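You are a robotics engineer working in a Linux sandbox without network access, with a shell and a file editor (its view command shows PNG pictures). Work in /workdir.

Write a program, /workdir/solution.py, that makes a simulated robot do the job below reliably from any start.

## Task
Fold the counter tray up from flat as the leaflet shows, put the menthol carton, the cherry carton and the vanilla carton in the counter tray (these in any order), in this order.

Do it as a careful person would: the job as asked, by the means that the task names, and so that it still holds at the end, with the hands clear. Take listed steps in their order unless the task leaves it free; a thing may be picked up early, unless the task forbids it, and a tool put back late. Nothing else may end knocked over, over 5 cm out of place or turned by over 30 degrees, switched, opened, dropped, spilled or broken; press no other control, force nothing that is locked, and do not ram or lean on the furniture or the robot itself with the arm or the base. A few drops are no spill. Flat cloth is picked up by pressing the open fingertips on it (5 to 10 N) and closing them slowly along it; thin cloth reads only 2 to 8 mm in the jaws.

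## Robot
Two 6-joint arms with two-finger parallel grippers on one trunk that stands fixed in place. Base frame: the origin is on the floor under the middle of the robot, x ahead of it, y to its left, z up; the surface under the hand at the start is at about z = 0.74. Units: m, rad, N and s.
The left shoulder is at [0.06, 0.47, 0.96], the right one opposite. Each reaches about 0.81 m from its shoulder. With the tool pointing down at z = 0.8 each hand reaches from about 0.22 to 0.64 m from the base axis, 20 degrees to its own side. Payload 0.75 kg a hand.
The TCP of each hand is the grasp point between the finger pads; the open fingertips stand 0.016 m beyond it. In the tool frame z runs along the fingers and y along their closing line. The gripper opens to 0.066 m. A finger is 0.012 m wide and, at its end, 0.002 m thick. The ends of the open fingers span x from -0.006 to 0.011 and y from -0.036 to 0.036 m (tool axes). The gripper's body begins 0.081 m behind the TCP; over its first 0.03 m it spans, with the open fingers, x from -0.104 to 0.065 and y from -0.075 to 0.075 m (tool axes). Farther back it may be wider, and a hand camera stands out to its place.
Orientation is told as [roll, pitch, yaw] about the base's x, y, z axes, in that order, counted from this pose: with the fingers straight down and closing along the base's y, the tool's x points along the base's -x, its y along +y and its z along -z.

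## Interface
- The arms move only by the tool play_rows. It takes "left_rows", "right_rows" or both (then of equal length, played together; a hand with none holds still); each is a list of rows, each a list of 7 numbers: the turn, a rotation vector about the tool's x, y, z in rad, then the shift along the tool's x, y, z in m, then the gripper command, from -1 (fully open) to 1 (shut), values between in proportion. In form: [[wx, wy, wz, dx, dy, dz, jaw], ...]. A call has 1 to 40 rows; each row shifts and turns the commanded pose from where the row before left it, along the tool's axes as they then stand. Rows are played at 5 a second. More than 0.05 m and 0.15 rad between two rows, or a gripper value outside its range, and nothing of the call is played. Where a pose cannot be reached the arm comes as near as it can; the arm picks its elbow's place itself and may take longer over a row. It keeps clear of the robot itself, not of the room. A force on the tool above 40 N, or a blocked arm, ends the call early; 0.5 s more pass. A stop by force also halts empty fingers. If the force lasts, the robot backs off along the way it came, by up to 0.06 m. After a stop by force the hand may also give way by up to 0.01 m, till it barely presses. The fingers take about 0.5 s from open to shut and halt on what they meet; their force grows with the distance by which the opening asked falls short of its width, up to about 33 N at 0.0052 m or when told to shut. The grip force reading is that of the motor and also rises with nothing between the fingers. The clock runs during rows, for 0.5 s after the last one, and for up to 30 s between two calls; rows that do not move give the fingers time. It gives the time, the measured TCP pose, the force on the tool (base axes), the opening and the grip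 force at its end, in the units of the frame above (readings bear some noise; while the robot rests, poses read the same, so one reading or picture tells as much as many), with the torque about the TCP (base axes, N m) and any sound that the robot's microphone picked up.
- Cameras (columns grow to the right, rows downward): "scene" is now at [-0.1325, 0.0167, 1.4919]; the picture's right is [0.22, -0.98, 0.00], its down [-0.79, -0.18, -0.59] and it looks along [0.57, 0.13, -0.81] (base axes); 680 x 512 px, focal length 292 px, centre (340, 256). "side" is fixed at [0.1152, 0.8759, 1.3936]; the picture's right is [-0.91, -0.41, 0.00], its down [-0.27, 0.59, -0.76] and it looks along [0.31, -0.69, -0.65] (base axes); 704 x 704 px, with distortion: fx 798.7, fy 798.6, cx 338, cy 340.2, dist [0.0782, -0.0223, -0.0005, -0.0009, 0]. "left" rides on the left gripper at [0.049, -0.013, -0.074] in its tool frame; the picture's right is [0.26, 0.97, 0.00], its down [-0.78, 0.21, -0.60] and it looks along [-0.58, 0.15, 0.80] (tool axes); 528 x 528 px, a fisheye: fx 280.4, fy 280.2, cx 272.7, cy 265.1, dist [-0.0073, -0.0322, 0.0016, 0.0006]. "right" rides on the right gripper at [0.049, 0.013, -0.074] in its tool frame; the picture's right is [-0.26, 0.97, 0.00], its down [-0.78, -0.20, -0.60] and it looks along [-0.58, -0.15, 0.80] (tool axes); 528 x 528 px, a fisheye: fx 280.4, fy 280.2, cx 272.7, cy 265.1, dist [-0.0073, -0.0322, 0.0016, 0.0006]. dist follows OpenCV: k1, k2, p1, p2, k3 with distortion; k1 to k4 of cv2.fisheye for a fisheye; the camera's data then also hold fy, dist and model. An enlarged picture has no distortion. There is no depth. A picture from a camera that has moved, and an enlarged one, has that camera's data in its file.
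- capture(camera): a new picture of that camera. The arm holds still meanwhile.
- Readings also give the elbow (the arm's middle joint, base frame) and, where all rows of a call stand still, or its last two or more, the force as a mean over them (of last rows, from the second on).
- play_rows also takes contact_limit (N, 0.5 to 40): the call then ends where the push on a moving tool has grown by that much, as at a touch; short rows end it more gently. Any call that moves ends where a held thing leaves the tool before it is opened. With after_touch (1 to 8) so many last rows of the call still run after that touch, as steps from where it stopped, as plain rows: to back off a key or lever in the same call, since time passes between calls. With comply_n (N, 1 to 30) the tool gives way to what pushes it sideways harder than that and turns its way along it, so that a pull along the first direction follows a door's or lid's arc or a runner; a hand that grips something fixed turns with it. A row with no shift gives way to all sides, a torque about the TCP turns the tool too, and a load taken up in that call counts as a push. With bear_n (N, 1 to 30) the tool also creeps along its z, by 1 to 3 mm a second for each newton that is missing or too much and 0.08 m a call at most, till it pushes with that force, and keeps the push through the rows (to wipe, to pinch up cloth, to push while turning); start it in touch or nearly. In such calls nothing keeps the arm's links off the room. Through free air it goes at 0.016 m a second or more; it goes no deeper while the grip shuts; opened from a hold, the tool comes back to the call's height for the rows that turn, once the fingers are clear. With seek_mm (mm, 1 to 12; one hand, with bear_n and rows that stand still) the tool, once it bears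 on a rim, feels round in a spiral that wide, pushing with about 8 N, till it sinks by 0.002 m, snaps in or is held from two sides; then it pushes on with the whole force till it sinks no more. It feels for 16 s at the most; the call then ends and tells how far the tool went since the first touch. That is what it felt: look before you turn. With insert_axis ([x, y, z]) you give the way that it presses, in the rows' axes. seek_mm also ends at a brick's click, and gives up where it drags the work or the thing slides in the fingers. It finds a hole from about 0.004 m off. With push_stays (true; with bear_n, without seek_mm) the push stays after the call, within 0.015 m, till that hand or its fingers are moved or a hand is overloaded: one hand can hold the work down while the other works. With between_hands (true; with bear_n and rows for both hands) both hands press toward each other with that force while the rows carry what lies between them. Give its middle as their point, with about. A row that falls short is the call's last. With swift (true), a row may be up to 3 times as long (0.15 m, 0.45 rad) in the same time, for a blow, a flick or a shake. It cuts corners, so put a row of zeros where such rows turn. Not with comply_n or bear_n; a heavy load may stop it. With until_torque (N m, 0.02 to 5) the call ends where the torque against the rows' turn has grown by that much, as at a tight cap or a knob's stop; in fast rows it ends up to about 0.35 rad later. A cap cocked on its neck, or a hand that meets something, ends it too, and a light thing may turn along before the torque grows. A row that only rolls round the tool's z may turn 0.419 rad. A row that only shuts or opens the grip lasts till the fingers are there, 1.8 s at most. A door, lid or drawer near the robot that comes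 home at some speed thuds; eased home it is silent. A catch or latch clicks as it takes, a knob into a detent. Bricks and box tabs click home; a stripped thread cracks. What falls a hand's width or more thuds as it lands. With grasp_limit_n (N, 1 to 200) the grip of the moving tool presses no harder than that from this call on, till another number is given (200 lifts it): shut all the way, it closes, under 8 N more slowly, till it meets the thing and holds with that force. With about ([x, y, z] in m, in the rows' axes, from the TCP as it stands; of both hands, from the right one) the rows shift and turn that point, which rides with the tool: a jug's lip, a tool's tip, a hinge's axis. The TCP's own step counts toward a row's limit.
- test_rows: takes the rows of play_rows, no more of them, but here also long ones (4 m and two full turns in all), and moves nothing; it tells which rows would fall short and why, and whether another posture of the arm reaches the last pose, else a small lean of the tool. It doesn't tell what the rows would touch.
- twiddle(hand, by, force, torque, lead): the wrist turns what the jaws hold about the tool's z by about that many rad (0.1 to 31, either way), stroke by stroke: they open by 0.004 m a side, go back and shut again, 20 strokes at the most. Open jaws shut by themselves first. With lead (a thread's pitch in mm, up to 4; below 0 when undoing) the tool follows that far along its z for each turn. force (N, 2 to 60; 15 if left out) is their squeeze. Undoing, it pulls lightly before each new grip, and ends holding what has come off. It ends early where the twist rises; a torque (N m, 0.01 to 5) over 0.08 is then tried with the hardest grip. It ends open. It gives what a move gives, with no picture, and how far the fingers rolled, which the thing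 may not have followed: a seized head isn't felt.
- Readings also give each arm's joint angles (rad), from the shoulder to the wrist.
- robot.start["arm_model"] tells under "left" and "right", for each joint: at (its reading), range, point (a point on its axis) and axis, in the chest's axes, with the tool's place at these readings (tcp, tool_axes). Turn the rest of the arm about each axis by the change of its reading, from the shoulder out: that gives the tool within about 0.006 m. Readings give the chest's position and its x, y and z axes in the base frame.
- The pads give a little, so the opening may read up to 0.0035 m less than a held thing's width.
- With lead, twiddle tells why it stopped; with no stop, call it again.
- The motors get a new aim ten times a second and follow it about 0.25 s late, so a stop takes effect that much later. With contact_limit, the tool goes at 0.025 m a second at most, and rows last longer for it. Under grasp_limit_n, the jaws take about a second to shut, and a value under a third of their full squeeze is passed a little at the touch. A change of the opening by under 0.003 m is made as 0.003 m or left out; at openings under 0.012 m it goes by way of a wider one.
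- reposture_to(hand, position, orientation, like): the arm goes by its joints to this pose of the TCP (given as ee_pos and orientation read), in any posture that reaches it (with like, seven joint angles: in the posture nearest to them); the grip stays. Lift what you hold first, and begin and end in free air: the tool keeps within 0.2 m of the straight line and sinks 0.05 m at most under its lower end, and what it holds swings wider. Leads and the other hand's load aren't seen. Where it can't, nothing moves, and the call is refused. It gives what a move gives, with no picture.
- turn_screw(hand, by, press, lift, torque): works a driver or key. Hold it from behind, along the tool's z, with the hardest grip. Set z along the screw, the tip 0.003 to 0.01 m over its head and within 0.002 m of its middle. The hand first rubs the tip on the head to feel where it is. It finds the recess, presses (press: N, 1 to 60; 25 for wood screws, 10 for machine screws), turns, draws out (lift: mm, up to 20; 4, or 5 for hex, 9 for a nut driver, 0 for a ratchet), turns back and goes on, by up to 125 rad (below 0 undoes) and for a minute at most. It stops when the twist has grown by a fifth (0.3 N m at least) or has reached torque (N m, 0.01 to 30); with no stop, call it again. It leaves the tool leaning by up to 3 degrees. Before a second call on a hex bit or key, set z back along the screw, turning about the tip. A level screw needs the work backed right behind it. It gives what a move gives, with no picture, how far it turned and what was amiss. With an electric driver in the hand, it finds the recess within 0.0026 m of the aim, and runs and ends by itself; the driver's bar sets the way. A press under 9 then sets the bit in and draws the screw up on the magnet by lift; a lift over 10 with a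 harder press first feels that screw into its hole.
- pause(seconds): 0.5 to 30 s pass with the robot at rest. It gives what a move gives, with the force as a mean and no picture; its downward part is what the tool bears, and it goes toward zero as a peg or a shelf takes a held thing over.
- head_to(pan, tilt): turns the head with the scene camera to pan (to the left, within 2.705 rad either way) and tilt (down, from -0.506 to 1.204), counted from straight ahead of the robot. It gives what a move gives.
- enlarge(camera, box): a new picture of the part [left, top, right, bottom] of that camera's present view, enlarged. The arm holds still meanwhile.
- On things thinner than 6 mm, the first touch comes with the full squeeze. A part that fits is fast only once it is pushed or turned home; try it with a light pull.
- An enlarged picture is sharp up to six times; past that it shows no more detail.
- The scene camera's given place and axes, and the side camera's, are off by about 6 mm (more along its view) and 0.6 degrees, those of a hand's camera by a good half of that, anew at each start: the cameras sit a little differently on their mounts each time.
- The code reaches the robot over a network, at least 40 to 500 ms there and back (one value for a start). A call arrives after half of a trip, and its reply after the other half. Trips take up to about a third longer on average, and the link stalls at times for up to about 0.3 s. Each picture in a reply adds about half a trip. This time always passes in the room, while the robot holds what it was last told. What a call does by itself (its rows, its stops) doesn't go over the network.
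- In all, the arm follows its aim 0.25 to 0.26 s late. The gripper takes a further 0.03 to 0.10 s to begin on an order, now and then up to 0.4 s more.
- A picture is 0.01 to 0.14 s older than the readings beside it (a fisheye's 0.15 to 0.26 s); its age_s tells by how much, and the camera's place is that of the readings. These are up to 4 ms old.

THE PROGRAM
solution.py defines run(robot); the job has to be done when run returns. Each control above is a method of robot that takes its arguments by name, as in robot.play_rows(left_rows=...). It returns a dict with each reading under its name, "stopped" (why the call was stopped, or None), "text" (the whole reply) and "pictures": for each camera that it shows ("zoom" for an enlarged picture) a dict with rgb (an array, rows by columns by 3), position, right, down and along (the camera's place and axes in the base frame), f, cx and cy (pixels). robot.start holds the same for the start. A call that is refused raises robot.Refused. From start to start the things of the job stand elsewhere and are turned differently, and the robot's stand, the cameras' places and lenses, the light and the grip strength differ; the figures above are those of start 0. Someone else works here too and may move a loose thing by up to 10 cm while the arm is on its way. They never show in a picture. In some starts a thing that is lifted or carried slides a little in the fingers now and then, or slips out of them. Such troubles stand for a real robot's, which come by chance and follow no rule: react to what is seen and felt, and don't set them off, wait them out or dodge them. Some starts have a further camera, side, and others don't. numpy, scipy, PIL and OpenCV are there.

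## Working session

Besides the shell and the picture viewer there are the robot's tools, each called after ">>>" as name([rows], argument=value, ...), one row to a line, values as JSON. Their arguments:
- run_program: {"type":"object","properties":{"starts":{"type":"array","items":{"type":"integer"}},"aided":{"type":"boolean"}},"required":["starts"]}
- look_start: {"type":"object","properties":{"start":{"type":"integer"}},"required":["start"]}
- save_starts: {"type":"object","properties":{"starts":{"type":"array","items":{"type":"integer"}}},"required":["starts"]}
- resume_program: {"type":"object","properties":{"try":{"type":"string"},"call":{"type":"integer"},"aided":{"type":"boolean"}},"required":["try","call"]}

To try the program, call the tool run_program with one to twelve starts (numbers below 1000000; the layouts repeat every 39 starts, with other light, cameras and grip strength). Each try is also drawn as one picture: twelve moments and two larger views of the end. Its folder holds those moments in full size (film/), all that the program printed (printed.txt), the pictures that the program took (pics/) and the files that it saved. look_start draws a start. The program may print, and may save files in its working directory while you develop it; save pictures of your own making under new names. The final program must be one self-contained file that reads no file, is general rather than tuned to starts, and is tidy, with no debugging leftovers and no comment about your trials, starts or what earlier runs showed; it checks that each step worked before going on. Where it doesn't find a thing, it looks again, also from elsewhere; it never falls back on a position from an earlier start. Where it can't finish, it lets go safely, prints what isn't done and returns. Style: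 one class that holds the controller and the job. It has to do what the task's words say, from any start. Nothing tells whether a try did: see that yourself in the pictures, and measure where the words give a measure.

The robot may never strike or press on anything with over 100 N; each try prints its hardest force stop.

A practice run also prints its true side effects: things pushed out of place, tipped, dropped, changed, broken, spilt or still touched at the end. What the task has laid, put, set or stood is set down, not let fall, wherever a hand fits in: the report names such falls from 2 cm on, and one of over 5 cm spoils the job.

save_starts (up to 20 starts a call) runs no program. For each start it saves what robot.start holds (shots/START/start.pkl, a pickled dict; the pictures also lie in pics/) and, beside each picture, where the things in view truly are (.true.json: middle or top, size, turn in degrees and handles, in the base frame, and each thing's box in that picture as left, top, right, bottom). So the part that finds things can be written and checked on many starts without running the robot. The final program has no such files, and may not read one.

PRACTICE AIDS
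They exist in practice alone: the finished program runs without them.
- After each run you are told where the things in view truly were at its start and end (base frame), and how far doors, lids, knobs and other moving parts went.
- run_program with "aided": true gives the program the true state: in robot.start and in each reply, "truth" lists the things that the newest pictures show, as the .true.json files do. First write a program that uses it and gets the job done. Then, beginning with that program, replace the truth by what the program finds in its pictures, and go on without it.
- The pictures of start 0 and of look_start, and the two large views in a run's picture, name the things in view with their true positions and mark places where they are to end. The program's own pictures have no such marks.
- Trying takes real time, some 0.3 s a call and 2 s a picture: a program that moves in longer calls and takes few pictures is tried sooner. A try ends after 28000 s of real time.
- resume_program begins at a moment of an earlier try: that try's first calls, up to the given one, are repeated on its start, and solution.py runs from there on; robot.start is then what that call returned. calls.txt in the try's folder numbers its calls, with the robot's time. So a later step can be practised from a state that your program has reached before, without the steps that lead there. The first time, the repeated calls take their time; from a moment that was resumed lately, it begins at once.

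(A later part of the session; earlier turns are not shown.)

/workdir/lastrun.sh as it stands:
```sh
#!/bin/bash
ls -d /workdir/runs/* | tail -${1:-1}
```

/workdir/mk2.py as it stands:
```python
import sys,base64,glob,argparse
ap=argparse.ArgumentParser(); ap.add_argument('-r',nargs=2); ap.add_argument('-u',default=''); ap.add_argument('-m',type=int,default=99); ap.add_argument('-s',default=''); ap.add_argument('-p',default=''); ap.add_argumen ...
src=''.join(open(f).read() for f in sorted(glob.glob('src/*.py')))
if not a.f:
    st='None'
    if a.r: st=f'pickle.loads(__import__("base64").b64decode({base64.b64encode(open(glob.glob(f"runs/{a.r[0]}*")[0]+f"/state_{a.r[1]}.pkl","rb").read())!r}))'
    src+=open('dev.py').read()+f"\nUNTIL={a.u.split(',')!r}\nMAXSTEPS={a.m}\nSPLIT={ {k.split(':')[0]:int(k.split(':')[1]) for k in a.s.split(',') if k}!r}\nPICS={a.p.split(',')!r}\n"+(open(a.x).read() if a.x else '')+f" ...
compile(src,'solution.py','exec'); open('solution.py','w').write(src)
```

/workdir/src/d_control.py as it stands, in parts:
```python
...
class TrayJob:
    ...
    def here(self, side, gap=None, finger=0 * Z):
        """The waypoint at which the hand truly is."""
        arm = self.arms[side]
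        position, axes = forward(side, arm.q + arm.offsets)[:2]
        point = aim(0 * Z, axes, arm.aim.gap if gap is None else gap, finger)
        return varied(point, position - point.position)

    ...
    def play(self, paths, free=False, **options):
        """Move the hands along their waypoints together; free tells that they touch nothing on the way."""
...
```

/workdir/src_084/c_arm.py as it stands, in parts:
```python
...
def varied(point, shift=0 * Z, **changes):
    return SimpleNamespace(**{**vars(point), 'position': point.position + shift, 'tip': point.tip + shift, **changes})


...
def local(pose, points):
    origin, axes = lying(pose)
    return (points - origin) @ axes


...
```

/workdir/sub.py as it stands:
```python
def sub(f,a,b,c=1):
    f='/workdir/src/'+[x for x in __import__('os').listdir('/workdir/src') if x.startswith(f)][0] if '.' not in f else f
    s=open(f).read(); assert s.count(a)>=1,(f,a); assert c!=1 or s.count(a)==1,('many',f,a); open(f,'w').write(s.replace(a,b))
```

```bash
cd /workdir; cat lg.sh; ./lg.sh | head -90
```

```text
#!/bin/bash
cat $(./lastrun.sh ${1:-1} | head -1)/log.txt | grep -v 'press<\|^  look.*True\|travel<' | sed -E 's/ [lr][bf]e=8[0-9](\.[0-9])?//g' | cut -c1-200
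MARK 398
 LOOK 403 True (395.8,-4.0,87.4) bw=87.8 fw=89.0 row=36.0 rwt=2.8 riw=3.7 | true (389,-3,88,t0) bw=88 fw=88 row=39
STEP 403 t=891 real=4 ('roll_end', 1)
  412 go<roll_end l@[206,0,49] e[-1.  -0.2  0. ] F[-6,4,3] g60 
  413 roll_end<attempt l@[92,0,13] e[-0. -2.  4.] F[7,-10,-1] g60 (390,-3,88,t0) bw=87 fw=88 rbe=90 rfe=90 riw=56 row=90 rwt=99
  414 push_home<roll_end l@[94,0,14] e[ 2.  -0.4  5. ] F[7,-11,-4] g60 r@[-16,-2,7] e[-0.6 -0.8 -0.9] F[5,13,21] g0 (390,-3,88,t0) bw=87 fw=88 riw=61 row=89 rwt=98
  415 push_home<roll_end l@[96,0,16] e[1.  0.  7.5] F[-3,-10,-6] g62 r@[-16,-2,7] e[-0.6 -0.8 -0.9] F[4,14,21] g0 (390,-3,88,t0) bw=87 fw=88 riw=62 row=89 rwt=98
  416 push_home<roll_end l@[99,0,17] e[ 1.6 -0.9  8.7] F[1,-16,-7] g62 r@[-16,-2,7] e[-0.6 -1.1 -1. ] F[2,15,23] g0 (390,-3,88,t0) bw=87 fw=88 riw=62 row=89 rwt=98
  417 push_home<roll_end l@[101,0,18] e[ 1.5 -1.8 10.1] F[2,-20,-7] g62 r@[-16,-2,7] e[-0.6 -1.3 -1. ] F[1,15,22] g0 (390,-3,88,t0) bw=87 fw=88 riw=63 row=89 rwt=97
  418 push_home<roll_end l@[103,0,19] e[ 2.1 -2.8 10.5] F[3,-22,-7] g63 r@[-16,-2,7] e[-0.3 -1.6 -0.8] F[2,14,24] g0 (390,-3,88,t0) bw=87 fw=88 riw=64 row=89 rwt=96
  419 push_home<roll_end l@[105,0,20] e[ 1.9 -3.7 10.5] F[0,-22,-7] g63 r@[-16,-2,7] e[-0.3 -1.7 -0.8] F[1,16,22] g0 (390,-2,88,t0) bw=87 fw=88 riw=65 row=89 rwt=96
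  420 push_home<roll_end l@[93,0,15] e[-0.9 -2.   3.6] F[-6,6,3] g60 r@[-16,-2,7] e[-0.3 -1.9 -0.5] F[1,2,10] g0 (390,-2,88,t0) bw=87 fw=88 riw=58 row=89 rwt=98
  421 push_home<roll_end l@[92,0,13] e[-0.5 -2.2  3. ] F[-6,6,4] g60 r@[-16,-2,7] e[-0.4 -1.8 -0.5] F[3,3,10] g0 (390,-2,88,t0) bw=87 fw=88 riw=58 row=89 rwt=98
  422 push_home<roll_end l@[94,0,14] e[ 1.4 -0.5  3. ] F[6,-13,-4] g61 r@[-16,-2,7] e[-0.4 -2.1 -0.7] F[5,14,22] g0 (390,-2,88,t0) bw=87 fw=88 riw=62 row=89 rwt=98
  423 push_home<roll_end l@[96,0,15] e[ 1.5 -0.4  5.5] F[4,-17,-6] g62 r@[-16,-2,7] e[-0.7 -2.6 -0.7] F[-1,10,22] g0 (390,-2,88,t0) bw=87 fw=88 riw=65 row=89 rwt=96
  424 push_home<roll_end l@[99,0,15] e[ 2.2 -0.9  7. ] F[2,-21,-6] g63 r@[-16,-2,7] e[-0.7 -2.9 -0.8] F[2,15,26] g0 (390,-2,88,t0) bw=87 fw=88 riw=66 row=89 rwt=95
  425 push_home<roll_end l@[101,0,16] e[3.3 1.5 8.4] F[0,-20,-5] g63 r@[-16,-2,7] e[-0.4 -4.1 -0.7] F[0,14,23] g0 (390,-1,88,t0) bw=87 fw=88 riw=83 row=89 rwt=83
  426 push_home<roll_end l@[103,0,17] e[3.6 2.1 7.8] F[2,-20,-6] g63 r@[-16,-2,7] e[-0.4 -4.1 -0.8] F[0,14,25] g0 (390,-1,88,t0) bw=87 fw=88 riw=97 row=89 rwt=74
  427 push_home<roll_end l@[105,0,17] e[3.8 2.7 7.3] F[0,-20,-7] g63 r@[-16,-2,7] e[-0.4 -4.2 -0.8] F[0,14,26] g0 (390,-1,88,t0) bw=87 fw=88 rbe=90 rfe=90 riw=106 row=90 rwt=70
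  428 push_home<roll_end l@[108,-4,23] e[-0.2  0.2  1.8] F[-2,-6,6] g61 r@[-16,-2,7] e[-0.5 -4.4 -0.4] F[-5,0,10] g0 (390,-1,88,t0) bw=87 fw=88 rbe=90 rfe=90 riw=109 row=90 rwt=70
  429 push_home<roll_end l@[108,-4,21] e[ 0.5 -0.5  2.7] F[0,-3,4] g60 r@[-16,-2,7] e[-0.5 -4.5 -0.4] F[-2,-1,11] g0 (390,-1,88,t0) bw=87 fw=88 rbe=90 rfe=90 riw=109 row=90 rwt=70
  430 push_home<roll_end l@[108,-4,21] e[-0.  -1.1  2.9] F[-2,2,-4] g60 r@[-16,-2,7] e[-0.5 -4.5 -0.4] F[0,-2,10] g0 (390,-1,88,t0) bw=87 fw=88 rbe=90 rfe=90 riw=109 row=90 rwt=70
  431 push_home<roll_end l@[98,-4,21] e[-0.3  0.3  0.4] F[-8,8,2] g60 r@[-16,-2,7] e[-0.5 -4.5 -0.4] F[0,-2,10] g0 (390,-1,88,t0) bw=87 fw=88 rbe=90 rfe=90 riw=109 row=90 rwt=70
  432 lift<roll_end l@[98,-4,103] e[ 0.3 -1.2  2.7] F[-1,2,-5] g60 r@[-16,-2,89] e[ 2.4 -1.1 -2. ] F[0,-1,-5] g0 (390,-1,88,t0) bw=87 fw=88 rbe=90 rfe=90 riw=109 row=90 rwt=70
MARK 432
 LOOK 437 True (396.2,-2.2,87.4) bw=86.5 fw=88.7 row=89.2 rwt=90.8 riw=78.4 | true (390,-1,88,t0) bw=87 fw=88 rbe=90 rfe=90 riw=109 row=90 rwt=70
STEP 437 t=954 real=36 ('seat_end', 1)
  444 lift<seat_end l@[109,1,111] e[-0.   0.7 -0.2] F[0,1,-4] g20 (389,1,88,t0) bw=87 fw=88 rbe=90 rfe=90 riw=108 row=90 rwt=70
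MARK 444
 LOOK 449 True (395.7,-1.0,87.5) bw=86.6 fw=88.7 row=89.3 rwt=91.0 riw=78.4 | true (389,1,88,t0) bw=87 fw=88 rbe=90 rfe=90 riw=108 row=90 rwt=70
STEP 449 t=979 real=46 ('roll_end', 1)
  459 go<roll_end l@[92,0,13] e[-2.9  0.5  0.5] F[-6,8,3] g60 
  460 roll_end<attempt l@[92,0,13] e[-2.8 -0.1  0. ] F[-6,6,3] g60 (390,1,88,t0) bw=87 fw=88 rbe=90 rfe=90 riw=108 row=90 rwt=70
  461 push_home<roll_end l@[94,0,14] e[7.3 6.6 3.1] F[8,-8,-4] g60 r@[-13,1,7] e[-0.2 -0.8 -0.8] F[3,9,24] g0 (390,1,88,t0) bw=87 fw=88 rbe=90 rfe=90 riw=108 row=90 rwt=70
  462 push_home<roll_end l@[96,0,16] e[7.9 9.  2.3] F[8,-12,-8] g61 r@[-13,1,7] e[-0.4 -0.9 -1. ] F[4,12,24] g0 (390,1,88,t0) bw=87 fw=88 rbe=90 rfe=90 riw=108 row=90 rwt=70
  463 push_home<roll_end l@[99,0,17] e[7.3 8.3 2. ] F[3,-12,-10] g62 r@[-13,1,7] e[-0.6 -1.1 -1. ] F[4,16,23] g0 (390,1,88,t0) bw=87 fw=87 rbe=90 rfe=90 riw=110 row=90 rwt=71
  464 push_home<roll_end l@[101,0,18] e[6.2 7.  0.8] F[6,-19,-12] g62 r@[-13,1,7] e[-1.  -1.  -0.7] F[5,19,22] g0 (389,1,88,t0) bw=87 fw=87 rbe=90 rfe=90 riw=110 row=90 rwt=71
  465 push_home<roll_end l@[103,0,19] e[4.9 7.6 0.8] F[2,-17,-13] g62 r@[-13,1,7] e[-1.2 -1.5 -0.7] F[4,17,23] g0 (389,3,89,t0) bw=87 fw=87 rbe=90 rfe=90 riw=110 row=90 rwt=71
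  466 push_home<roll_end l@[105,0,20] e[ 4.7  5.6 -0.3] F[8,-24,-15] g62 r@[-13,1,7] e[-1.1 -1.6 -0.9] F[3,17,24] g0 (389,3,89,t0) bw=87 fw=87 rbe=90 rfe=90 riw=110 row=90 rwt=70
  467 push_home<roll_end l@[111,-5,18] e[ 0.2 -0.7  0.7] F[2,-12,4] g61 r@[-13,1,7] e[-1.1 -1.6 -0.9] F[1,7,22] g0 (389,3,89,t0) bw=87 fw=87 rbe=90 rfe=90 riw=104 row=90 rwt=76
  468 push_home<roll_end l@[111,-5,16] e[ 0.3 -0.8  1.9] F[-5,-2,5] g61 r@[-13,1,7] e[-1.1 -1.6 -0.9] F[6,11,24] g0 (389,3,89,t0) bw=87 fw=87 rbe=90 rfe=90 riw=102 row=90 rwt=78
  469 push_home<roll_end l@[111,-5,16] e[-0.  -1.8  1.7] F[-2,0,-5] g60 r@[-13,1,7] e[-1.2 -1.6 -0.8] F[3,4,22] g0 (389,3,89,t0) bw=87 fw=87 rbe=90 rfe=90 riw=101 row=90 rwt=79
  470 push_home<roll_end l@[101,-5,16] e[-0.8 -0.2 -0.9] F[-8,7,2] g60 r@[-13,1,7] e[-1.2 -1.6 -0.9] F[2,2,24] g0 (389,3,89,t0) bw=87 fw=87 rbe=90 rfe=90 riw=100 row=90 rwt=79
  471 lift<roll_end l@[101,-5,98] e[-1.2 -0.4 -0. ] F[-1,2,-5] g60 r@[-13,1,89] e[-1.9  0.7 -1.5] F[-1,0,-6] g0 (389,3,89,t0) bw=87 fw=87 rbe=90 rfe=90 riw=100 row=90 rwt=79
MARK 471
 LOOK 476 True (394.9,1.7,88.5) bw=86.5 fw=88.7 row=88.9 rwt=91.2 riw=78.4 | true (389,3,89,t0) bw=87 fw=87 rbe=90 rfe=90 riw=100 row=90 rwt=79
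STEP 476 t=1027 real=67 ('seat_end', 1)
   >> heard: click, click
  483 lift<seat_end l@[108,1,110] e[ 0.1 -0.1  0.5] F[-2,1,-5] g20 (388,4,89,t0) bw=88 fw=88 rbe=90 rfe=90 riw=89 row=89 rwt=90
MARK 483
 LOOK 488 True (394.7,2.2,88.6) bw=87.3 fw=89.3 row=88.7 rwt=91.1 riw=78.4 | true (388,4,89,t0) bw=88 fw=88 rbe=90 rfe=90 riw=89 row=89 rwt=90
STEP 488 t=1052 real=77 ('raise_end', -1)
  491 go<grip_wall l@[30,64,22] e[-1.2  0.4 -1. ] F[-5,7,2] g45 
  492 grip_wall<raise_end l@[30,64,20] e[ 1.7 -1.2 -0.4] F[0,2,1] g2 (391,3,89,t1) bw=88 fw=88 rbe=90 rfe=90 riw=90 row=89 rwt=90
  494 raise_end<attempt l@[30,54,52] e[-0.6  0.8 -0.3] F[-7,7,1] g2 (395,3,89,t14) bw=88 fw=88 rbe=90 rfe=90 riw=90 row=89 rwt=90
  496 go<raise_end r@[-240,15,6] e[-0.6  1.7  0.5] F[-4,-3,4] g40 
  497 go<raise_end r@[-219,15,6] e[-0.6 -1.   0.3] F[-5,-4,4] g40 
  498 raise_end<attempt r@[-215,15,14] e[-0.2  0.3  0.2] F[-1,-2,-6] g40 l@[30,64,20] e[ 0.6  1.2 -0.6] F[4,-1,15] g2 (393,6,90,t2) bw=88 fw=88 liw=4 low=8 lwt=4 rbe=90 rfe=90 riw=90 row=89 rwt=90
  499 raise_end<attempt r@[-197,8,46] e[-0.8  4.3  1.9] F[2,2,3] g40 (394,6,91,t2) bw=88 fw=88 low=38 rbe=90 rfe=90 riw=90 row=89 rwt=90
  500 go<raise_end r@[-246,8,95] e[0.6 1.1 0.1] F[7,4,-5] g40 
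  501 release_wall<raise_end l@[30,63,20] e[1.5 1.2 1.1] F[-2,2,-4] g45 (392,5,89,t0) bw=89 fw=88 low=38 rbe=90 rfe=90 riw=90 row=90 rwt=90
  502 lift<release_wall l@[30,63,102] e[ 2.7 -0.2  2.5] F[-1,1,-5] g45 (392,5,89,t0) bw=89 fw=88 low=38 rbe=90 rfe=90 riw=90 row=90 rwt=90
MARK 502
 LOOK 507 True (398.8,3.7,88.9) bw=88.4 fw=89.3 row=88.9 rwt=91.0 riw=78.3 low=36.2 lwt=2.6 liw=3.6 | true (392,5,89,t0) bw=89 fw=88 low=38 rbe=90 rfe=90 riw=90 row=90 rwt=90
STEP 507 t=1092 real=99 ('roll_end', -1)
  516 go<roll_end r@[-206,0,50] e[-0.5 -1.6  0. ] F[-6,-2,4] g60 
  517 roll_end<attempt r@[-92,0,13] e[1.5 2.2 2.5] F[4,8,-2] g60 (392,6,89,t0) bw=89 fw=88 lbe=90 lfe=90 liw=56 low=90 lwt=100 rbe=90 rfe=90 riw=90 row=89 rwt=90
  518 push_home<roll_end r@[-94,0,14] e[1.7 1.1 1.7] F[6,12,-4] g61 l@[13,-1,7] e[-1.   1.4 -1.7] F[2,-10,19] g0 (392,6,89,t0) bw=89 fw=88 lbe=90 lfe=90 liw=61 low=89 lwt=98 rbe=90 rfe=90 riw=90 row=8
  519 push_home<roll_end r@[-96,0,16] e[1.9 1.3 4.1] F[3,14,-6] g61 l@[13,-1,7] e[-1.   1.5 -1.7] F[0,-10,20] g0 (392,6,89,t0) bw=89 fw=88 lbe=90 lfe=90 liw=62 low=89 lwt=98 rbe=90 rfe=90 riw=90 row=8
  520 push_home<roll_end r@[-99,0,17] e[1.6 1.4 6.4] F[0,16,-7] g62 l@[13,-1,7] e[-1.   1.7 -1.8] F[2,-14,21] g0 (392,6,89,t0) bw=89 fw=88 lbe=90 liw=62 low=89 lwt=97 rbe=90 rfe=90 riw=90 row=89 rwt=9
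  521 push_home<roll_end r@[-101,0,18] e[2.5 2.3 7.6] F[4,21,-6] g62 l@[13,-1,7] e[-0.8  1.8 -1.7] F[3,-16,21] g0 (392,6,89,t0) bw=89 fw=88 lbe=90 liw=63 low=89 lwt=96 rbe=90 rfe=90 riw=90 row=89 rwt=
  522 push_home<roll_end r@[-103,0,19] e[2.4 3.3 7.4] F[-1,18,-7] g63 l@[13,-1,7] e[-0.9  1.9 -1.7] F[4,-16,21] g0 (392,5,89,t0) bw=89 fw=88 lbe=90 liw=65 low=89 lwt=96 rbe=90 rfe=90 riw=90 row=89 rwt
  523 push_home<roll_end r@[-105,0,20] e[3.1 4.4 8.9] F[0,20,-7] g63 l@[13,-1,7] e[-0.8  2.2 -1.7] F[3,-15,21] g0 (392,5,89,t0) bw=89 fw=88 lbe=90 liw=67 low=89 lwt=94 rbe=90 rfe=90 riw=90 row=89 rwt=
  524 push_home<roll_end r@[-93,0,15] e[0.1 2.7 2.1] F[-5,-5,4] g60 l@[13,-1,7] e[-0.9  2.3 -1.6] F[-4,6,11] g0 (392,5,89,t0) bw=89 fw=88 lbe=90 liw=58 low=89 lwt=98 rbe=90 rfe=90 riw=90 row=89 rwt=90
  525 push_home<roll_end r@[-92,0,13] e[-0.1  3.1  1.5] F[-5,-5,4] g60 l@[13,-1,7] e[-0.9  2.3 -1.5] F[-3,4,9] g0 (392,5,89,t0) bw=89 fw=88 lbe=90 liw=58 low=89 lwt=98 rbe=90 rfe=90 riw=90 row=89 rwt=
  526 push_home<roll_end r@[-94,0,14] e[3.2 1.3 1.5] F[5,12,-5] g61 l@[13,-1,7] e[-1.1  2.6 -1.9] F[3,-11,19] g0 (392,5,89,t0) bw=89 fw=88 lbe=90 lfe=90 liw=62 low=89 lwt=97 rbe=90 rfe=90 riw=90 row=8
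  527 push_home<roll_end r@[-96,0,15] e[3.5 0.4 4.2] F[2,14,-6] g62 l@[13,-1,7] e[-1.1  2.6 -2. ] F[4,-14,22] g0 (392,5,89,t0) bw=89 fw=88 lbe=90 lfe=90 liw=67 low=89 lwt=94 rbe=90 rfe=90 riw=90 row=8
  528 push_home<roll_end r@[-99,0,15] e[ 3.8 -1.8  4.6] F[1,17,-6] g62 l@[13,-1,7] e[-1.1  2.7 -2. ] F[-2,-11,23] g0 (392,5,89,t0) bw=89 fw=88 lbe=90 liw=85 low=89 lwt=82 rbe=90 rfe=90 riw=90 row=89 r
  529 push_home<roll_end r@[-101,0,16] e[ 4.4 -4.9  4.5] F[0,14,-6] g62 l@[13,-1,7] e[-1.   2.8 -2.1] F[2,-17,24] g0 (392,5,89,t0) bw=89 fw=88 lbe=90 lfe=90 liw=105 low=90 lwt=70 rbe=90 rfe=90 riw=90 
  530 push_home<roll_end r@[-103,0,17] e[ 4.5 -4.9  3.9] F[0,17,-6] g62 l@[13,-1,7] e[-1.   2.9 -2.1] F[2,-16,23] g0 (392,5,89,t0) bw=89 fw=88 lbe=90 lfe=90 liw=109 low=90 lwt=69 rbe=90 rfe=90 riw=90 
  531 push_home<roll_end r@[-105,0,17] e[ 4.3 -4.3  3.1] F[7,24,-10] g63 l@[13,-1,7] e[-1.   2.9 -2.1] F[2,-17,24] g0 (392,5,89,t0) bw=89 fw=88 lbe=90 lfe=90 liw=110 low=90 lwt=70 rbe=90 rfe=90 riw=90
  532 push_home<roll_end r@[-109,-5,19] e[-0.3 -0.2  1.2] F[-3,4,5] g61 l@[13,-1,7] e[-0.5  4.  -1.8] F[-4,-1,8] g0 (392,4,89,t0) bw=89 fw=88 lbe=90 lfe=90 liw=104 low=90 lwt=76 rbe=90 rfe=90 riw=90 r
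  533 push_home<roll_end r@[-109,-5,17] e[-0.1  0.2  1.8] F[-3,1,6] g61 l@[13,-1,7] e[-0.5  4.  -1.9] F[3,-4,9] g0 (392,4,89,t0) bw=89 fw=88 lbe=90 lfe=90 liw=100 low=90 lwt=80 rbe=90 rfe=90 riw=90 ro
   >> heard: click, click
  534 push_home<roll_end r@[-109,-5,17] e[0.2 1.3 2.2] F[-2,-1,-4] g60 l@[13,-1,7] e[-0.5  4.  -1.9] F[0,2,10] g0 (392,4,89,t0) bw=89 fw=89 lbe=90 lfe=90 liw=99 low=90 lwt=80 rbe=90 rfe=90 riw=90 row=
  535 push_home<roll_end r@[-99,-5,17] e[-0.  -0.4 -0.4] F[-7,-7,2] g60 l@[13,-1,7] e[-0.5  4.  -1.9] F[-1,3,11] g0 (392,4,89,t0) bw=89 fw=89 lbe=90 lfe=90 liw=99 low=90 lwt=80 rbe=90 rfe=90 riw=90 ro
  536 lift<roll_end l@[13,-1,89] e[-0.7 -0.4  0.4] F[0,2,-5] g0 r@[-99,-5,99] e[-0.6  0.8 -1.1] F[0,-1,-5] g60 (392,3,89,t0) bw=89 fw=89 lbe=90 lfe=90 liw=99 low=90 lwt=80 rbe=90 rfe=90 riw=90 row=90 
MARK 536
 LOOK 541 True (398.5,1.6,88.8) bw=88.8 fw=90.2 row=88.9 rwt=91.1 riw=78.3 low=90.5 lwt=90.0 liw=77.8 | true (392,3,89,t0) bw=89 fw=89 lbe=90 lfe=90 liw=99 low=90 lwt=80 rbe=90 rfe=90 riw=90 row=90 rw
STEP 541 t=1158 real=135 ('seat_end', -1)
```

```bash
cd /workdir; python3 - <<'E'
from sub import sub
sub('f_', "((16, 0.5), (19, 0.3), (22, 0.2), (22, 0.4))", "((18, 0.35), (20, 0.25), (22, 0.2), (22, 0.4))")
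sub('f_', """            home = self.here(side, finger=-out)
            reached = su * local(self.tray, home.tip)[0]
""", """            reached = su * local(self.tray, self.here(side, finger=-out).tip)[0]
            home = self.here(side, finger=-out)
""")
sub('f_', """            reached = su * local(self.tray, self.here(side, finger=-out).tip)[0]
            home = self.here(side, finger=-out)
""", """            home = self.here(side, finger=-out)
            reached = su * local(self.tray, home.tip)[0]
""")
sub('f_', """        self.arms[side].goal = self.arms[side].q
        pushes = (14, 12,""", """        self.arms[side].goal = self.arms[side].q
        self.play({side: [varied(home, 0.001 * out, force=17 * (out + 0.2 * Z))] * 3})
        self.arms[side].goal, home = self.arms[side].q, self.here(side, finger=-out)
        pushes = (14, 12,""")
sub('f_', "self.tries[self.seat_end, su] > 3", "self.tries[self.seat_end, su] > 4")
E
python3 mk2.py -r 080_start25 394 -u put_in -m 8 -s push_home:6; sed -n '/^MARK 394/,/^MARK 412/p' runs/080_start25/log.txt | cut -c1-130 | tail -9
```

```text
  look 406 True (391.9,-8.9,86.8)  | true (387,-8,87,t0)
  408 go<roll_end l@[208,0,50] e[-0.   0.4  0.3] F[-5,3,3] g60 
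  409 roll_end<attempt l@[92,0,13] e[ 1.  -3.   3.7] F[5,-9,-2] g60 (387,-8,87,t0) bw=86 fw=88 lbe=90 lfe=90 liw=56 low=90 lwt=99 
   >> stopped in row 18 (right hand): the force on the tool passed its limit at 40 N (the readings are from after the stop); the c
  410 roll_end<attempt l@[138,-2,19] e[0. 0. 0.] F[0,0,0] g60 r@[-17,-3,6] e[0. 0. 0.] F[-1,-2,0] g0 (388,-4,87,t0) bw=86 fw=87 lb
roll_end: the move was stopped (stopped in row 18 (right hand): the force on the tool passed its limit at 40 N (the readings are f
  411 lift<recover l@[138,-2,101] e[ 0.7 -0.5 -5. ] F[0,0,-5] g60 (387,-3,87,t0) bw=86 fw=87 lbe=90 lfe=90 liw=100 low=90 lwt=79 r
  412 lift<recover r@[-17,-3,88] e[-1.2 -1.6 -3. ] F[-1,-1,-6] g0 (387,-3,87,t0) bw=86 fw=87 lbe=90 lfe=90 liw=100 low=90 lwt=79 r
MARK 412
```

>>> resume_program(try="080_start25", call=394, aided=true)

```text
start 25: the program ran to its end; ended at 1100 s after 94 calls; force stops 0; side effects: none; picture: runs/087_start25/film.png
truly, at the start (base frame, m): counter tray middle [0.514, 0.049, 0.741], turned -108.0 degrees; menthol carton middle [0.414, 0.286, 0.762], turned 51.0 degrees; counter tray inside top [0.518, 0.048, 0.743], turned -108.0 degrees; cherry carton middle [0.321, -0.09, 0.762], turned 172.0 degrees; vanilla carton middle [0.542, -0.339, 0.762], turned 43.0 degrees; counter tray left front ear middle [0.474, 0.208, 0.741], turned to 0.0 degrees (shut 90.0, open 0.0); counter tray front wall middle [0.43, 0.076, 0.741], turned to 0.0 degrees (shut 90.0, open 0.0); counter tray right inner wall middle [0.452, -0.143, 0.741], turned to 0.0 degrees (shut 90.0, open 0.0); counter tray right wall top middle [0.461, -0.115, 0.741], turned to 0.0 degrees (shut 90.0, open 0.0); counter tray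 right front ear middle [0.389, -0.058, 0.741], turned to 0.0 degrees (shut 90.0, open 0.0); counter tray right outer wall middle [0.47, -0.087, 0.741], turned to 0.0 degrees (shut 90.0, open 0.0); counter tray left outer wall middle [0.557, 0.184, 0.741], turned to 0.0 degrees (shut 90.0, open 0.0); counter tray left wall top middle [0.566, 0.213, 0.741], turned to 0.0 degrees (shut 90.0, open 0.0); counter tray left inner wall middle [0.575, 0.241, 0.741], turned to 0.0 degrees (shut 90.0, open 0.0); counter tray right back ear middle [0.554, -0.111, 0.741], turned to 0.0 degrees (shut 90.0, open 0.0); counter tray left back ear middle [0.639, 0.155, 0.741], turned to 0.0 degrees (shut 90.0, open 0.0)
truly, at the end (base frame, m): counter tray middle [0.39, -0.006, 0.741], turned -93.0 degrees; menthol carton middle [0.408, 0.336, 0.762], turned 0.0 degrees; counter tray inside top [0.394, -0.006, 0.743], turned -93.0 degrees; cherry carton middle [0.367, -0.329, 0.762], turned 179.0 degrees; vanilla carton middle [0.542, -0.339, 0.762], turned 43.0 degrees; counter tray right wall top middle [0.384, -0.119, 0.794], turned to 91.7 degrees (shut 90.0, open 0.0); counter tray right outer wall middle [0.384, -0.122, 0.768], turned to 89.5 degrees (shut 90.0, open 0.0); counter tray left wall top middle [0.395, 0.106, 0.795], turned to 90.5 degrees (shut 90.0, open 0.0); counter tray right front ear middle [0.35, -0.117, 0.767], turned to 89.5 degrees (shut 90.0, open 0.0); counter tray right back ear middle [0.419, -0.12, 0.767], turned to 89.5 degrees (shut 90.0, open 0.0); counter tray right inner wall middle [0.384, -0.115, 0.768], turned to 87.5 degrees (shut 90.0, open 0.0); counter tray left outer wall middle [0.395, 0.11, 0.768], turned to 89.5 degrees (shut 90.0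, open 0.0); counter tray left front ear middle [0.361, 0.108, 0.767], turned to 89.5 degrees (shut 90.0, open 0.0); counter tray left inner wall middle [0.395, 0.103, 0.768], turned to 88.7 degrees (shut 90.0, open 0.0); counter tray left back ear middle [0.43, 0.105, 0.767], turned to 89.5 degrees (shut 90.0, open 0.0)
truly, parts that move: counter tray left front ear turns from 90 (shut) to 0 (open) degrees: 0 at the start, -65.2 to 164 on the way, 89.5 at the end; counter tray front wall turns from 90 (shut) to 0 (open) degrees: 0 at the start, -0.1 to 157 on the way, 89.3 at the end; counter tray right inner wall turns from 90 (shut) to 0 (open) degrees: 0 at the start, -0.1 to 107.9 on the way, 87.5 at the end; counter tray right wall top turns from 90 (shut) to 0 (open) degrees: 0 at the start, 0 to 99.6 on the way, 91.7 at the end; counter tray right front ear turns from 90 (shut) to 0 (open) degrees: 0 at the start, -65.2 to 162.8 on the way, 89.5 at the end; counter tray right outer wall turns from 90 (shut) to 0 (open) degrees: 0 at the start, -1.4 to 90.4 on the way, 89.5 at the end; counter tray left outer wall turns from 90 (shut) to 0 (open) degrees: 0 at the start, -0.5 to 90.1 on the way, 89.5 at the end; counter tray left wall top turns from 90 (shut) to 0 (open) degrees: 0 at the start, -0.6 to 99.1 on the way, 90.5 at the end
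```

```bash
cd /workdir; ./lg.sh | grep -v 'raise_end<\|<raise_end\|_wall\|MARK' | sed -E 's/ [lr][bf]e=[0-9]+//g; s/\([0-9]+,[-0-9]+,[0-9]+,t[0-9]+\)//; s/push_home<roll_end/ph/' | cut -c1-160
```

```text
 LOOK 399 True (392.5,-8.0,86.8) bw=87.3 fw=87.4 row=35.7 riw=2.8 lwt=4.1 | true  bw=86 fw=88 low=38
STEP 399 t=897 real=5 ('roll_end', 1)
  408 go<roll_end l@[207,0,49] e[-0.1  0.6 -0.6] F[-6,3,4] g60 
  409 roll_end<attempt l@[92,0,13] e[ 0.8 -3.6  5.1] F[5,-10,-2] g60  bw=86 fw=88 liw=55 low=90 lwt=99
  410 ph l@[96,0,15] e[ 0.9 -1.6  4. ] F[1,-16,-7] g62 r@[-14,-4,7] e[-0.5 -1.6 -0.9] F[2,12,21] g0  bw=86 fw=88 liw=63 low=89 lwt=97
  411 ph l@[101,0,16] e[2.2 2.3 4.8] F[0,-19,-6] g62 r@[-14,-4,7] e[-0.5 -2.  -1. ] F[6,20,23] g0  bw=86 fw=88 liw=101 low=89 lwt=72
  412 ph l@[105,0,18] e[2.5 3.1 3.7] F[-3,-18,-13] g63 r@[-14,-4,7] e[-0.5 -2.5 -1. ] F[6,20,23] g0  bw=86 fw=88 liw=108 low=90 lwt=72
  413 ph l@[109,-3,22] e[ 0.1 -0.9 -0.1] F[4,-26,-10] g63  bw=86 fw=88 liw=109 low=90 lwt=71
  414 ph l@[108,-3,18] e[ 0.5 -0.7  2.6] F[-5,-2,6] g61 r@[-14,-4,7] e[-0.4 -3.9 -0.6] F[-1,4,9] g0  bw=86 fw=88 liw=100 low=90 lwt=80
   >> heard: click, click
  415 ph l@[98,-3,18] e[-0.1  0.1 -0.4] F[-6,7,2] g60 r@[-14,-4,7] e[-0.5 -4.  -0.6] F[1,1,9] g0  bw=87 fw=88 liw=99 low=90 lwt=80
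  416 lift<roll_end l@[98,-3,100] e[ 0.2 -0.1 -1.2] F[1,0,-4] g60 r@[-14,-4,89] e[ 2.3 -1.6 -1.5] F[-2,-1,-5] g0  bw=88 fw=88 liw=99 low=90 lwt=80
 LOOK 421 True (392.1,-7.6,86.7) bw=86.7 fw=88.9.3 row=89.3 rwt=91.2 riw=78.4 lwt=4.1 | true  bw=88 fw=88 liw=99 low=90 lwt=80
STEP 421 t=948 real=30 ('seat_end', 1)
  429 lift<seat_end l@[111,-1,110] e[ 0.8  0.5 -0. ] F[-1,0,-5] g20  bw=88 fw=88 liw=89 low=89 lwt=91
 LOOK 434 True (391.7,-6.4,86.8) bw=87.1 fw=89.2.3 row=89.2 rwt=91.1 riw=78.4 lwt=4.1 | true  bw=88 fw=88 liw=89 low=89 lwt=91
STEP 434 t=975 real=42 ('raise_end', -1)
 LOOK 453 True (395.0,-4.9,87.3) bw=88.2 fw=89.3.3 row=89.4 rwt=91.1 riw=78.4 low=36.6 lwt=2.6 liw=3.5 | true  bw=88 fw=89 liw=89 low=90 lwt=90 row=38
STEP 453 t=1016 real=67 ('roll_end', -1)
  462 go<roll_end r@[-206,0,50] e[ 0.1 -0.9  1.4] F[-4,-3,4] g60 
  463 roll_end<attempt r@[-92,0,13] e[0.5 2.5 1.8] F[5,8,-1] g60  bw=88 fw=89 liw=89 low=89 lwt=90 riw=57 row=90 rwt=100
  464 ph r@[-96,0,15] e[1.  1.9 2.8] F[2,15,-6] g62 l@[16,-3,6] e[-0.6  1.1 -0.9] F[2,-13,21] g0  bw=88 fw=89 liw=89 low=89 lwt=90 riw=62 row=89 rwt=
  465 ph r@[-101,0,16] e[ 1.8 -1.8  3.3] F[1,16,-6] g62 l@[16,-3,6] e[-0.3  1.9 -0.9] F[2,-16,22] g0  bw=88 fw=89 liw=89 low=89 lwt=90 riw=98 
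  466 ph r@[-105,0,18] e[ 2.2 -3.   2. ] F[-3,12,-8] g62 l@[16,-3,6] e[-0.   3.  -0.8] F[-3,-12,22] g0  bw=88 fw=89 liw=89 low=89 lwt=90 riw=1
  467 ph r@[-109,-3,20] e[0.4 0.6 0.1] F[4,21,-8] g62  bw=88 fw=89 liw=89 low=89 lwt=90 riw=108 row=90 rwt=72
   >> heard: click, click
  468 ph r@[-108,-3,16] e[-0.7  1.1  0.5] F[-4,0,5] g60 l@[16,-3,6] e[ 0.   3.9 -0.6] F[2,-4,7] g0  bw=88 fw=89 liw=89 low=90 lwt=90 riw=100 r
  469 ph r@[-98,-3,16] e[-1.3  1.9 -0.8] F[-7,-7,1] g60 l@[16,-3,6] e[ 0.   3.9 -0.5] F[4,-2,9] g0  bw=89 fw=89 liw=89 low=90 lwt=90 riw=99 ro
  470 lift<roll_end l@[16,-3,88] e[1.3 0.5 0.9] F[-1,-2,-5] g0 r@[-98,-3,98] e[-0.6  1.5 -1.2] F[0,-1,-5] g60  bw=89 fw=89 liw=89 low=90 lwt=90 riw=99 row=90 
 LOOK 475 True (394.9,-5.1,87.5) bw=88.4 fw=90.4.3 row=89.4 rwt=93.3 riw=79.0 low=89.9 lwt=90.4 liw=77.9 | true  bw=89 fw=89 liw=89 low=90 lwt=90 riw=9
STEP 475 t=1070 real=96 ('seat_end', -1)
  483 lift<seat_end r@[-111,-1,110] e[-0.4 -0.1  1.1] F[-1,-2,-6] g20  bw=89 fw=89 liw=89 low=90 lwt=90 riw=88 row=90 rwt=92
 LOOK 488 True (394.4,-7.4,87.3) bw=88.5 fw=90.6.3 row=89.3 rwt=91.2 riw=78.4 low=90.0 lwt=91.7 liw=78.0 | true  bw=89 fw=89 liw=89 low=90 lwt=90 riw=8
STEP 488 t=1098 real=109 ('put_in', 'menthol')
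```

```bash
cd /workdir; grep "^MARK\|^STEP" runs/080_start26/log.txt | sed -n '7,14p'; python3 mk2.py -r 080_start26 101
```

```text
MARK 52
STEP 58 t=109 real=64 ('move_tray',)
MARK 66
STEP 71 t=138 real=77 ('calibrate', 'squared', 9)
MARK 102
STEP 107 t=211 real=150 ('crack',)
MARK 120
STEP 125 t=252 real=180 ('raise_near_wall',)Traceback (most recent call last):
  File "/workdir/mk2.py", line 6, in <module>
    if a.r: st=f'pickle.loads(__import__("base64").b64decode({base64.b64encode(open(glob.glob(f"runs/{a.r[0]}*")[0]+f"/state_{a.r[1]}.pkl","rb").read())!r}))'
                                                                               ~~~~^^^^^^^^^^^^^^^^^^^^^^^^^^^^^^^^^^^^^^^^^^^^^^^^^^^^^^^^^^^^^
FileNotFoundError: [Errno 2] No such file or directory: 'runs/080_start26/state_101.pkl'
```

```bash
cd /workdir; python3 mk2.py
```

```text
(no output)
```

>>> run_program(starts=[65,53,11,71,2,4,7,16,20,27,30,38], aided=true)

```text
start 65: the program ran to its end; ended at 1296 s after 672 calls; force stops 0; side effects: none; picture: runs/088_start65/film.png
truly, at the start (base frame, m): counter tray middle [0.307, 0.025, 0.741], turned 91.0 degrees; menthol carton middle [0.42, 0.388, 0.762], turned 135.0 degrees; counter tray inside top [0.303, 0.025, 0.743], turned 91.0 degrees; cherry carton middle [0.474, -0.293, 0.762], turned 78.0 degrees; vanilla carton middle [0.354, -0.288, 0.762], turned -134.0 degrees; counter tray right front ear middle [0.392, 0.165, 0.741], turned to 0.0 degrees (shut 90.0, open 0.0); counter tray right outer wall middle [0.306, 0.168, 0.741], turned to 0.0 degrees (shut 90.0, open 0.0); counter tray right wall top middle [0.305, 0.197, 0.741], turned to 0.0 degrees (shut 90.0, open 0.0); counter tray right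 inner wall middle [0.305, 0.227, 0.741], turned to 0.0 degrees (shut 90.0, open 0.0); counter tray front wall middle [0.395, 0.026, 0.741], turned to 0.0 degrees (shut 90.0, open 0.0); counter tray leaflet middle [0.621, 0.04, 0.873], turned -105.0 degrees; counter tray right back ear middle [0.219, 0.164, 0.741], turned to 0.0 degrees (shut 90.0, open 0.0); counter tray left outer wall middle [0.308, -0.117, 0.741], turned to 0.0 degrees (shut 90.0, open 0.0); counter tray left wall top middle [0.308, -0.147, 0.741], turned to 0.0 degrees (shut 90.0, open 0.0); counter tray left inner wall middle [0.309, -0.177, 0.741], turned to 0.0 degrees (shut 90.0, open 0.0); counter tray left front ear middle [0.395, -0.114, 0.741], turned to 0.0 degrees (shut 90.0, open 0.0)
truly, at the end (base frame, m): counter tray middle [0.38, 0.056, 0.741], turned 78.0 degrees; menthol carton middle [0.42, 0.388, 0.762], turned 135.0 degrees; counter tray inside top [0.376, 0.056, 0.743], turned 78.0 degrees; cherry carton middle [0.474, -0.293, 0.762], turned 78.0 degrees; vanilla carton middle [0.354, -0.288, 0.762], turned -134.0 degrees; counter tray right wall top middle [0.404, 0.166, 0.794], turned to 90.9 degrees (shut 90.0, open 0.0); counter tray right back ear middle [0.371, 0.173, 0.767], turned to 89.5 degrees (shut 90.0, open 0.0); counter tray right outer wall middle [0.405, 0.169, 0.768], turned to 89.4 degrees (shut 90.0, open 0.0); counter tray right inner wall middle [0.404, 0.162, 0.768], turned to 88.4 degrees (shut 90.0, open 0.0); counter tray right front ear middle [0.439, 0.158, 0.768], turned to 89.5 degrees (shut 90.0, open 0.0); counter tray left inner wall middle [0.348, -0.092, 0.795], turned to 38.6 degrees (shut 90.0, open 0.0); counter tray left wall top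 middle [0.345, -0.104, 0.769], turned to 54.7 degrees (shut 90.0, open 0.0); counter tray back wall middle [0.32, 0.069, 0.768], turned to 89.2 degrees (shut 90.0, open 0.0); counter tray left outer wall middle [0.35, -0.081, 0.753], turned to 26.6 degrees (shut 90.0, open 0.0); counter tray left front ear middle [0.391, -0.068, 0.768], turned to 77.2 degrees (shut 90.0, open 0.0)
truly, parts that move: counter tray right front ear turns from 90 (shut) to 0 (open) degrees: 0 at the start, -44.5 to 172 on the way, 89.5 at the end; counter tray right outer wall turns from 90 (shut) to 0 (open) degrees: 0 at the start, -0.8 to 90.4 on the way, 89.4 at the end; counter tray right wall top turns from 90 (shut) to 0 (open) degrees: 0 at the start, -1 to 99.2 on the way, 90.9 at the end; counter tray right inner wall turns from 90 (shut) to 0 (open) degrees: 0 at the start, -0.5 to 110 on the way, 88.4 at the end; counter tray front wall turns from 90 (shut) to 0 (open) degrees: 0 at the start, 0 to 151.4 on the way, 86.6 at the end; counter tray right back ear turns from 90 (shut) to 0 (open) degrees: 0 at the start, -51.6 to 163.3 on the way, 89.5 at the end; counter tray left outer wall turns from 90 (shut) to 0 (open) degrees: 0 at the start, -3.6 to 90.4 on the way, 26.6 at the end; counter tray left wall top turns from 90 (shut) to 0 (open) degrees: 0 at the start, 0 to 99.4 on the way, 54.7 at the end

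start 53: the program ran to its end; ended at 1058 s after 561 calls; force stops 0; side effects: none; picture: runs/088_start53/film.png
truly, at the start (base frame, m): counter tray middle [0.291, -0.067, 0.741], turned -70.0 degrees; menthol carton middle [0.436, 0.209, 0.762], turned 9.0 degrees; counter tray inside top [0.295, -0.065, 0.743], turned -70.0 degrees; cherry carton middle [0.334, -0.387, 0.762], turned 48.0 degrees; vanilla carton middle [0.488, -0.312, 0.762], turned 163.0 degrees; counter tray back wall middle [0.374, -0.037, 0.741], turned to 0.0 degrees (shut 90.0, open 0.0); counter tray left back ear middle [0.326, 0.094, 0.741], turned to 0.0 degrees (shut 90.0, open 0.0); counter tray left outer wall middle [0.244, 0.068, 0.741], turned to 0.0 degrees (shut 90.0, open 0.0); counter tray left wall top middle [0.234, 0.096, 0.741], turned to 0.0 degrees (shut 90.0, open 0.0); counter tray right inner wall middle [0.359, -0.257, 0.741], turned to 0.0 degrees (shut 90.0, open 0.0); counter tray left inner wall middle [0.224, 0.124, 0.741], turned to 0.0 degrees (shut 90.0, open 0.0); counter tray front wall middle [0.208, -0.096, 0.741], turned to 0.0 degrees (shut 90.0, open 0.0); counter tray right back ear middle [0.42, -0.169, 0.741], turned to 0.0 degrees (shut 90.0, open 0.0); counter tray right wall top middle [0.349, -0.229, 0.741], turned to 0.0 degrees (shut 90.0, open 0.0); counter tray left front ear middle [0.163, 0.036, 0.741], turned to 0.0 degrees (shut 90.0, open 0.0); counter tray leaflet middle [0.629, 0.01, 0.873], turned -82.0 degrees
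truly, at the end (base frame, m): counter tray middle [0.387, -0.005, 0.741], turned -84.0 degrees; menthol carton middle [0.379, 0.058, 0.765], turned -174.0 degrees; counter tray inside top [0.391, -0.004, 0.743], turned -84.0 degrees; cherry carton middle [0.395, -0.069, 0.765], turned 6.0 degrees; vanilla carton middle [0.391, -0.004, 0.765], turned -174.0 degrees; counter tray right wall top middle [0.399, -0.117, 0.795], turned to 90.1 degrees (shut 90.0, open 0.0); counter tray left wall top middle [0.374, 0.107, 0.794], turned to 91.6 degrees (shut 90.0, open 0.0); counter tray right front ear middle [0.364, -0.12, 0.767], turned to 89.5 degrees (shut 90.0, open 0.0); counter tray right outer wall middle [0.399, -0.12, 0.768], turned to 89.5 degrees (shut 90.0, open 0.0); counter tray left outer wall middle [0.374, 0.111, 0.768], turned to 89.5 degrees (shut 90.0, open 0.0); counter tray right inner wall middle [0.398, -0.113, 0.768], turned to 89.2 degrees (shut 90.0, open 0.0); counter tray left back ear middle [0.409, 0.111, 0.767], turned to 89.5 degrees (shut 90.0, open 0.0); counter tray left inner wall middle [0.375, 0.104, 0.768], turned to 87.6 degrees (shut 90.0, open 0.0); counter tray right back ear middle [0.433, -0.113, 0.767], turned to 89.5 degrees (shut 90.0, open 0.0); counter tray left front ear middle [0.34, 0.104, 0.767], turned to 89.5 degrees (shut 90.0, open 0.0)
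truly, parts that move: counter tray back wall turns from 90 (shut) to 0 (open) degrees: 0 at the start, 0 to 150.3 on the way, 89.3 at the end; counter tray left back ear turns from 90 (shut) to 0 (open) degrees: 0 at the start, -40.2 to 168 on the way, 89.5 at the end; counter tray left outer wall turns from 90 (shut) to 0 (open) degrees: 0 at the start, -4.2 to 90.4 on the way, 89.5 at the end; counter tray left wall top turns from 90 (shut) to 0 (open) degrees: 0 at the start, -0.9 to 99.4 on the way, 91.6 at the end; counter tray right inner wall turns from 90 (shut) to 0 (open) degrees: 0 at the start, 0 to 110.1 on the way, 89.2 at the end; counter tray left inner wall turns from 90 (shut) to 0 (open) degrees: 0 at the start, -0.4 to 108.4 on the way, 87.6 at the end; counter tray front wall turns from 90 (shut) to 0 (open) degrees: 0 at the start, 0 to 158.1 on the way, 89.3 at the end; counter tray right back ear turns from 90 (shut) to 0 (open) degrees: 0 at the start, -40.2 to 169.3 on the way, 89.5 at the end

start 11: the program ran to its end; ended at 1397 s after 665 calls; force stops 1, the hardest at 40 N; side effects: none; picture: runs/088_start11/film.png
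truly, at the start (base frame, m): counter tray middle [0.532, 0.048, 0.741], turned 86.0 degrees; menthol carton middle [0.61, 0.351, 0.762], turned -54.0 degrees; counter tray inside top [0.528, 0.049, 0.743], turned 86.0 degrees; cherry carton middle [0.426, -0.292, 0.762], turned -79.0 degrees; vanilla carton middle [0.327, -0.181, 0.762], turned 29.0 degrees; counter tray right back ear middle [0.456, 0.194, 0.741], turned to 0.0 degrees (shut 90.0, open 0.0); counter tray back wall middle [0.444, 0.055, 0.741], turned to 0.0 degrees (shut 90.0, open 0.0); counter tray right outer wall middle [0.543, 0.19, 0.741], turned to 0.0 degrees (shut 90.0, open 0.0); counter tray right wall top middle [0.545, 0.22, 0.741], turned to 0.0 degrees (shut 90.0, open 0.0); counter tray right inner wall middle [0.547, 0.249, 0.741], turned to 0.0 degrees (shut 90.0, open 0.0); counter tray left back ear middle [0.436, -0.085, 0.741], turned to 0.0 degrees (shut 90.0, open 0.0); counter tray right front ear middle [0.629, 0.181, 0.741], turned to 0.0 degrees (shut 90.0, open 0.0); counter tray front wall middle [0.62, 0.042, 0.741], turned to 0.0 degrees (shut 90.0, open 0.0); counter tray left outer wall middle [0.522, -0.094, 0.741], turned to 0.0 degrees (shut 90.0, open 0.0); counter tray left wall top middle [0.52, -0.124, 0.741], turned to 0.0 degrees (shut 90.0, open 0.0); counter tray left inner wall middle [0.518, -0.153, 0.741], turned to 0.0 degrees (shut 90.0, open 0.0)
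truly, at the end (base frame, m): counter tray middle [0.391, -0.009, 0.741], turned 88.0 degrees; menthol carton middle [0.394, 0.055, 0.765], turned 178.0 degrees; counter tray inside top [0.387, -0.009, 0.743], turned 88.0 degrees; cherry carton middle [0.389, -0.073, 0.765], turned -1.0 degrees; vanilla carton middle [0.393, -0.009, 0.765], turned -1.0 degrees; counter tray left wall top middle [0.388, -0.122, 0.794], turned to 91.2 degrees (shut 90.0, open 0.0); counter tray right wall top middle [0.394, 0.103, 0.794], turned to 90.7 degrees (shut 90.0, open 0.0); counter tray left outer wall middle [0.387, -0.125, 0.768], turned to 89.5 degrees (shut 90.0, open 0.0); counter tray left back ear middle [0.353, -0.121, 0.767], turned to 89.5 degrees (shut 90.0, open 0.0); counter tray left inner wall middle [0.388, -0.118, 0.768], turned to 88.0 degrees (shut 90.0, open 0.0); counter tray left front ear middle [0.422, -0.123, 0.767], turned to 89.5 degrees (shut 90.0, open 0.0); counter tray right outer wall middle [0.394, 0.107, 0.768], turned to 89.5 degrees (shut 90.0, open 0.0); counter tray right back ear middle [0.359, 0.104, 0.767], turned to 89.5 degrees (shut 90.0, open 0.0); counter tray right inner wall middle [0.393, 0.1, 0.768], turned to 88.5 degrees (shut 90.0, open 0.0); counter tray right front ear middle [0.428, 0.102, 0.767], turned to 89.5 degrees (shut 90.0, open 0.0)
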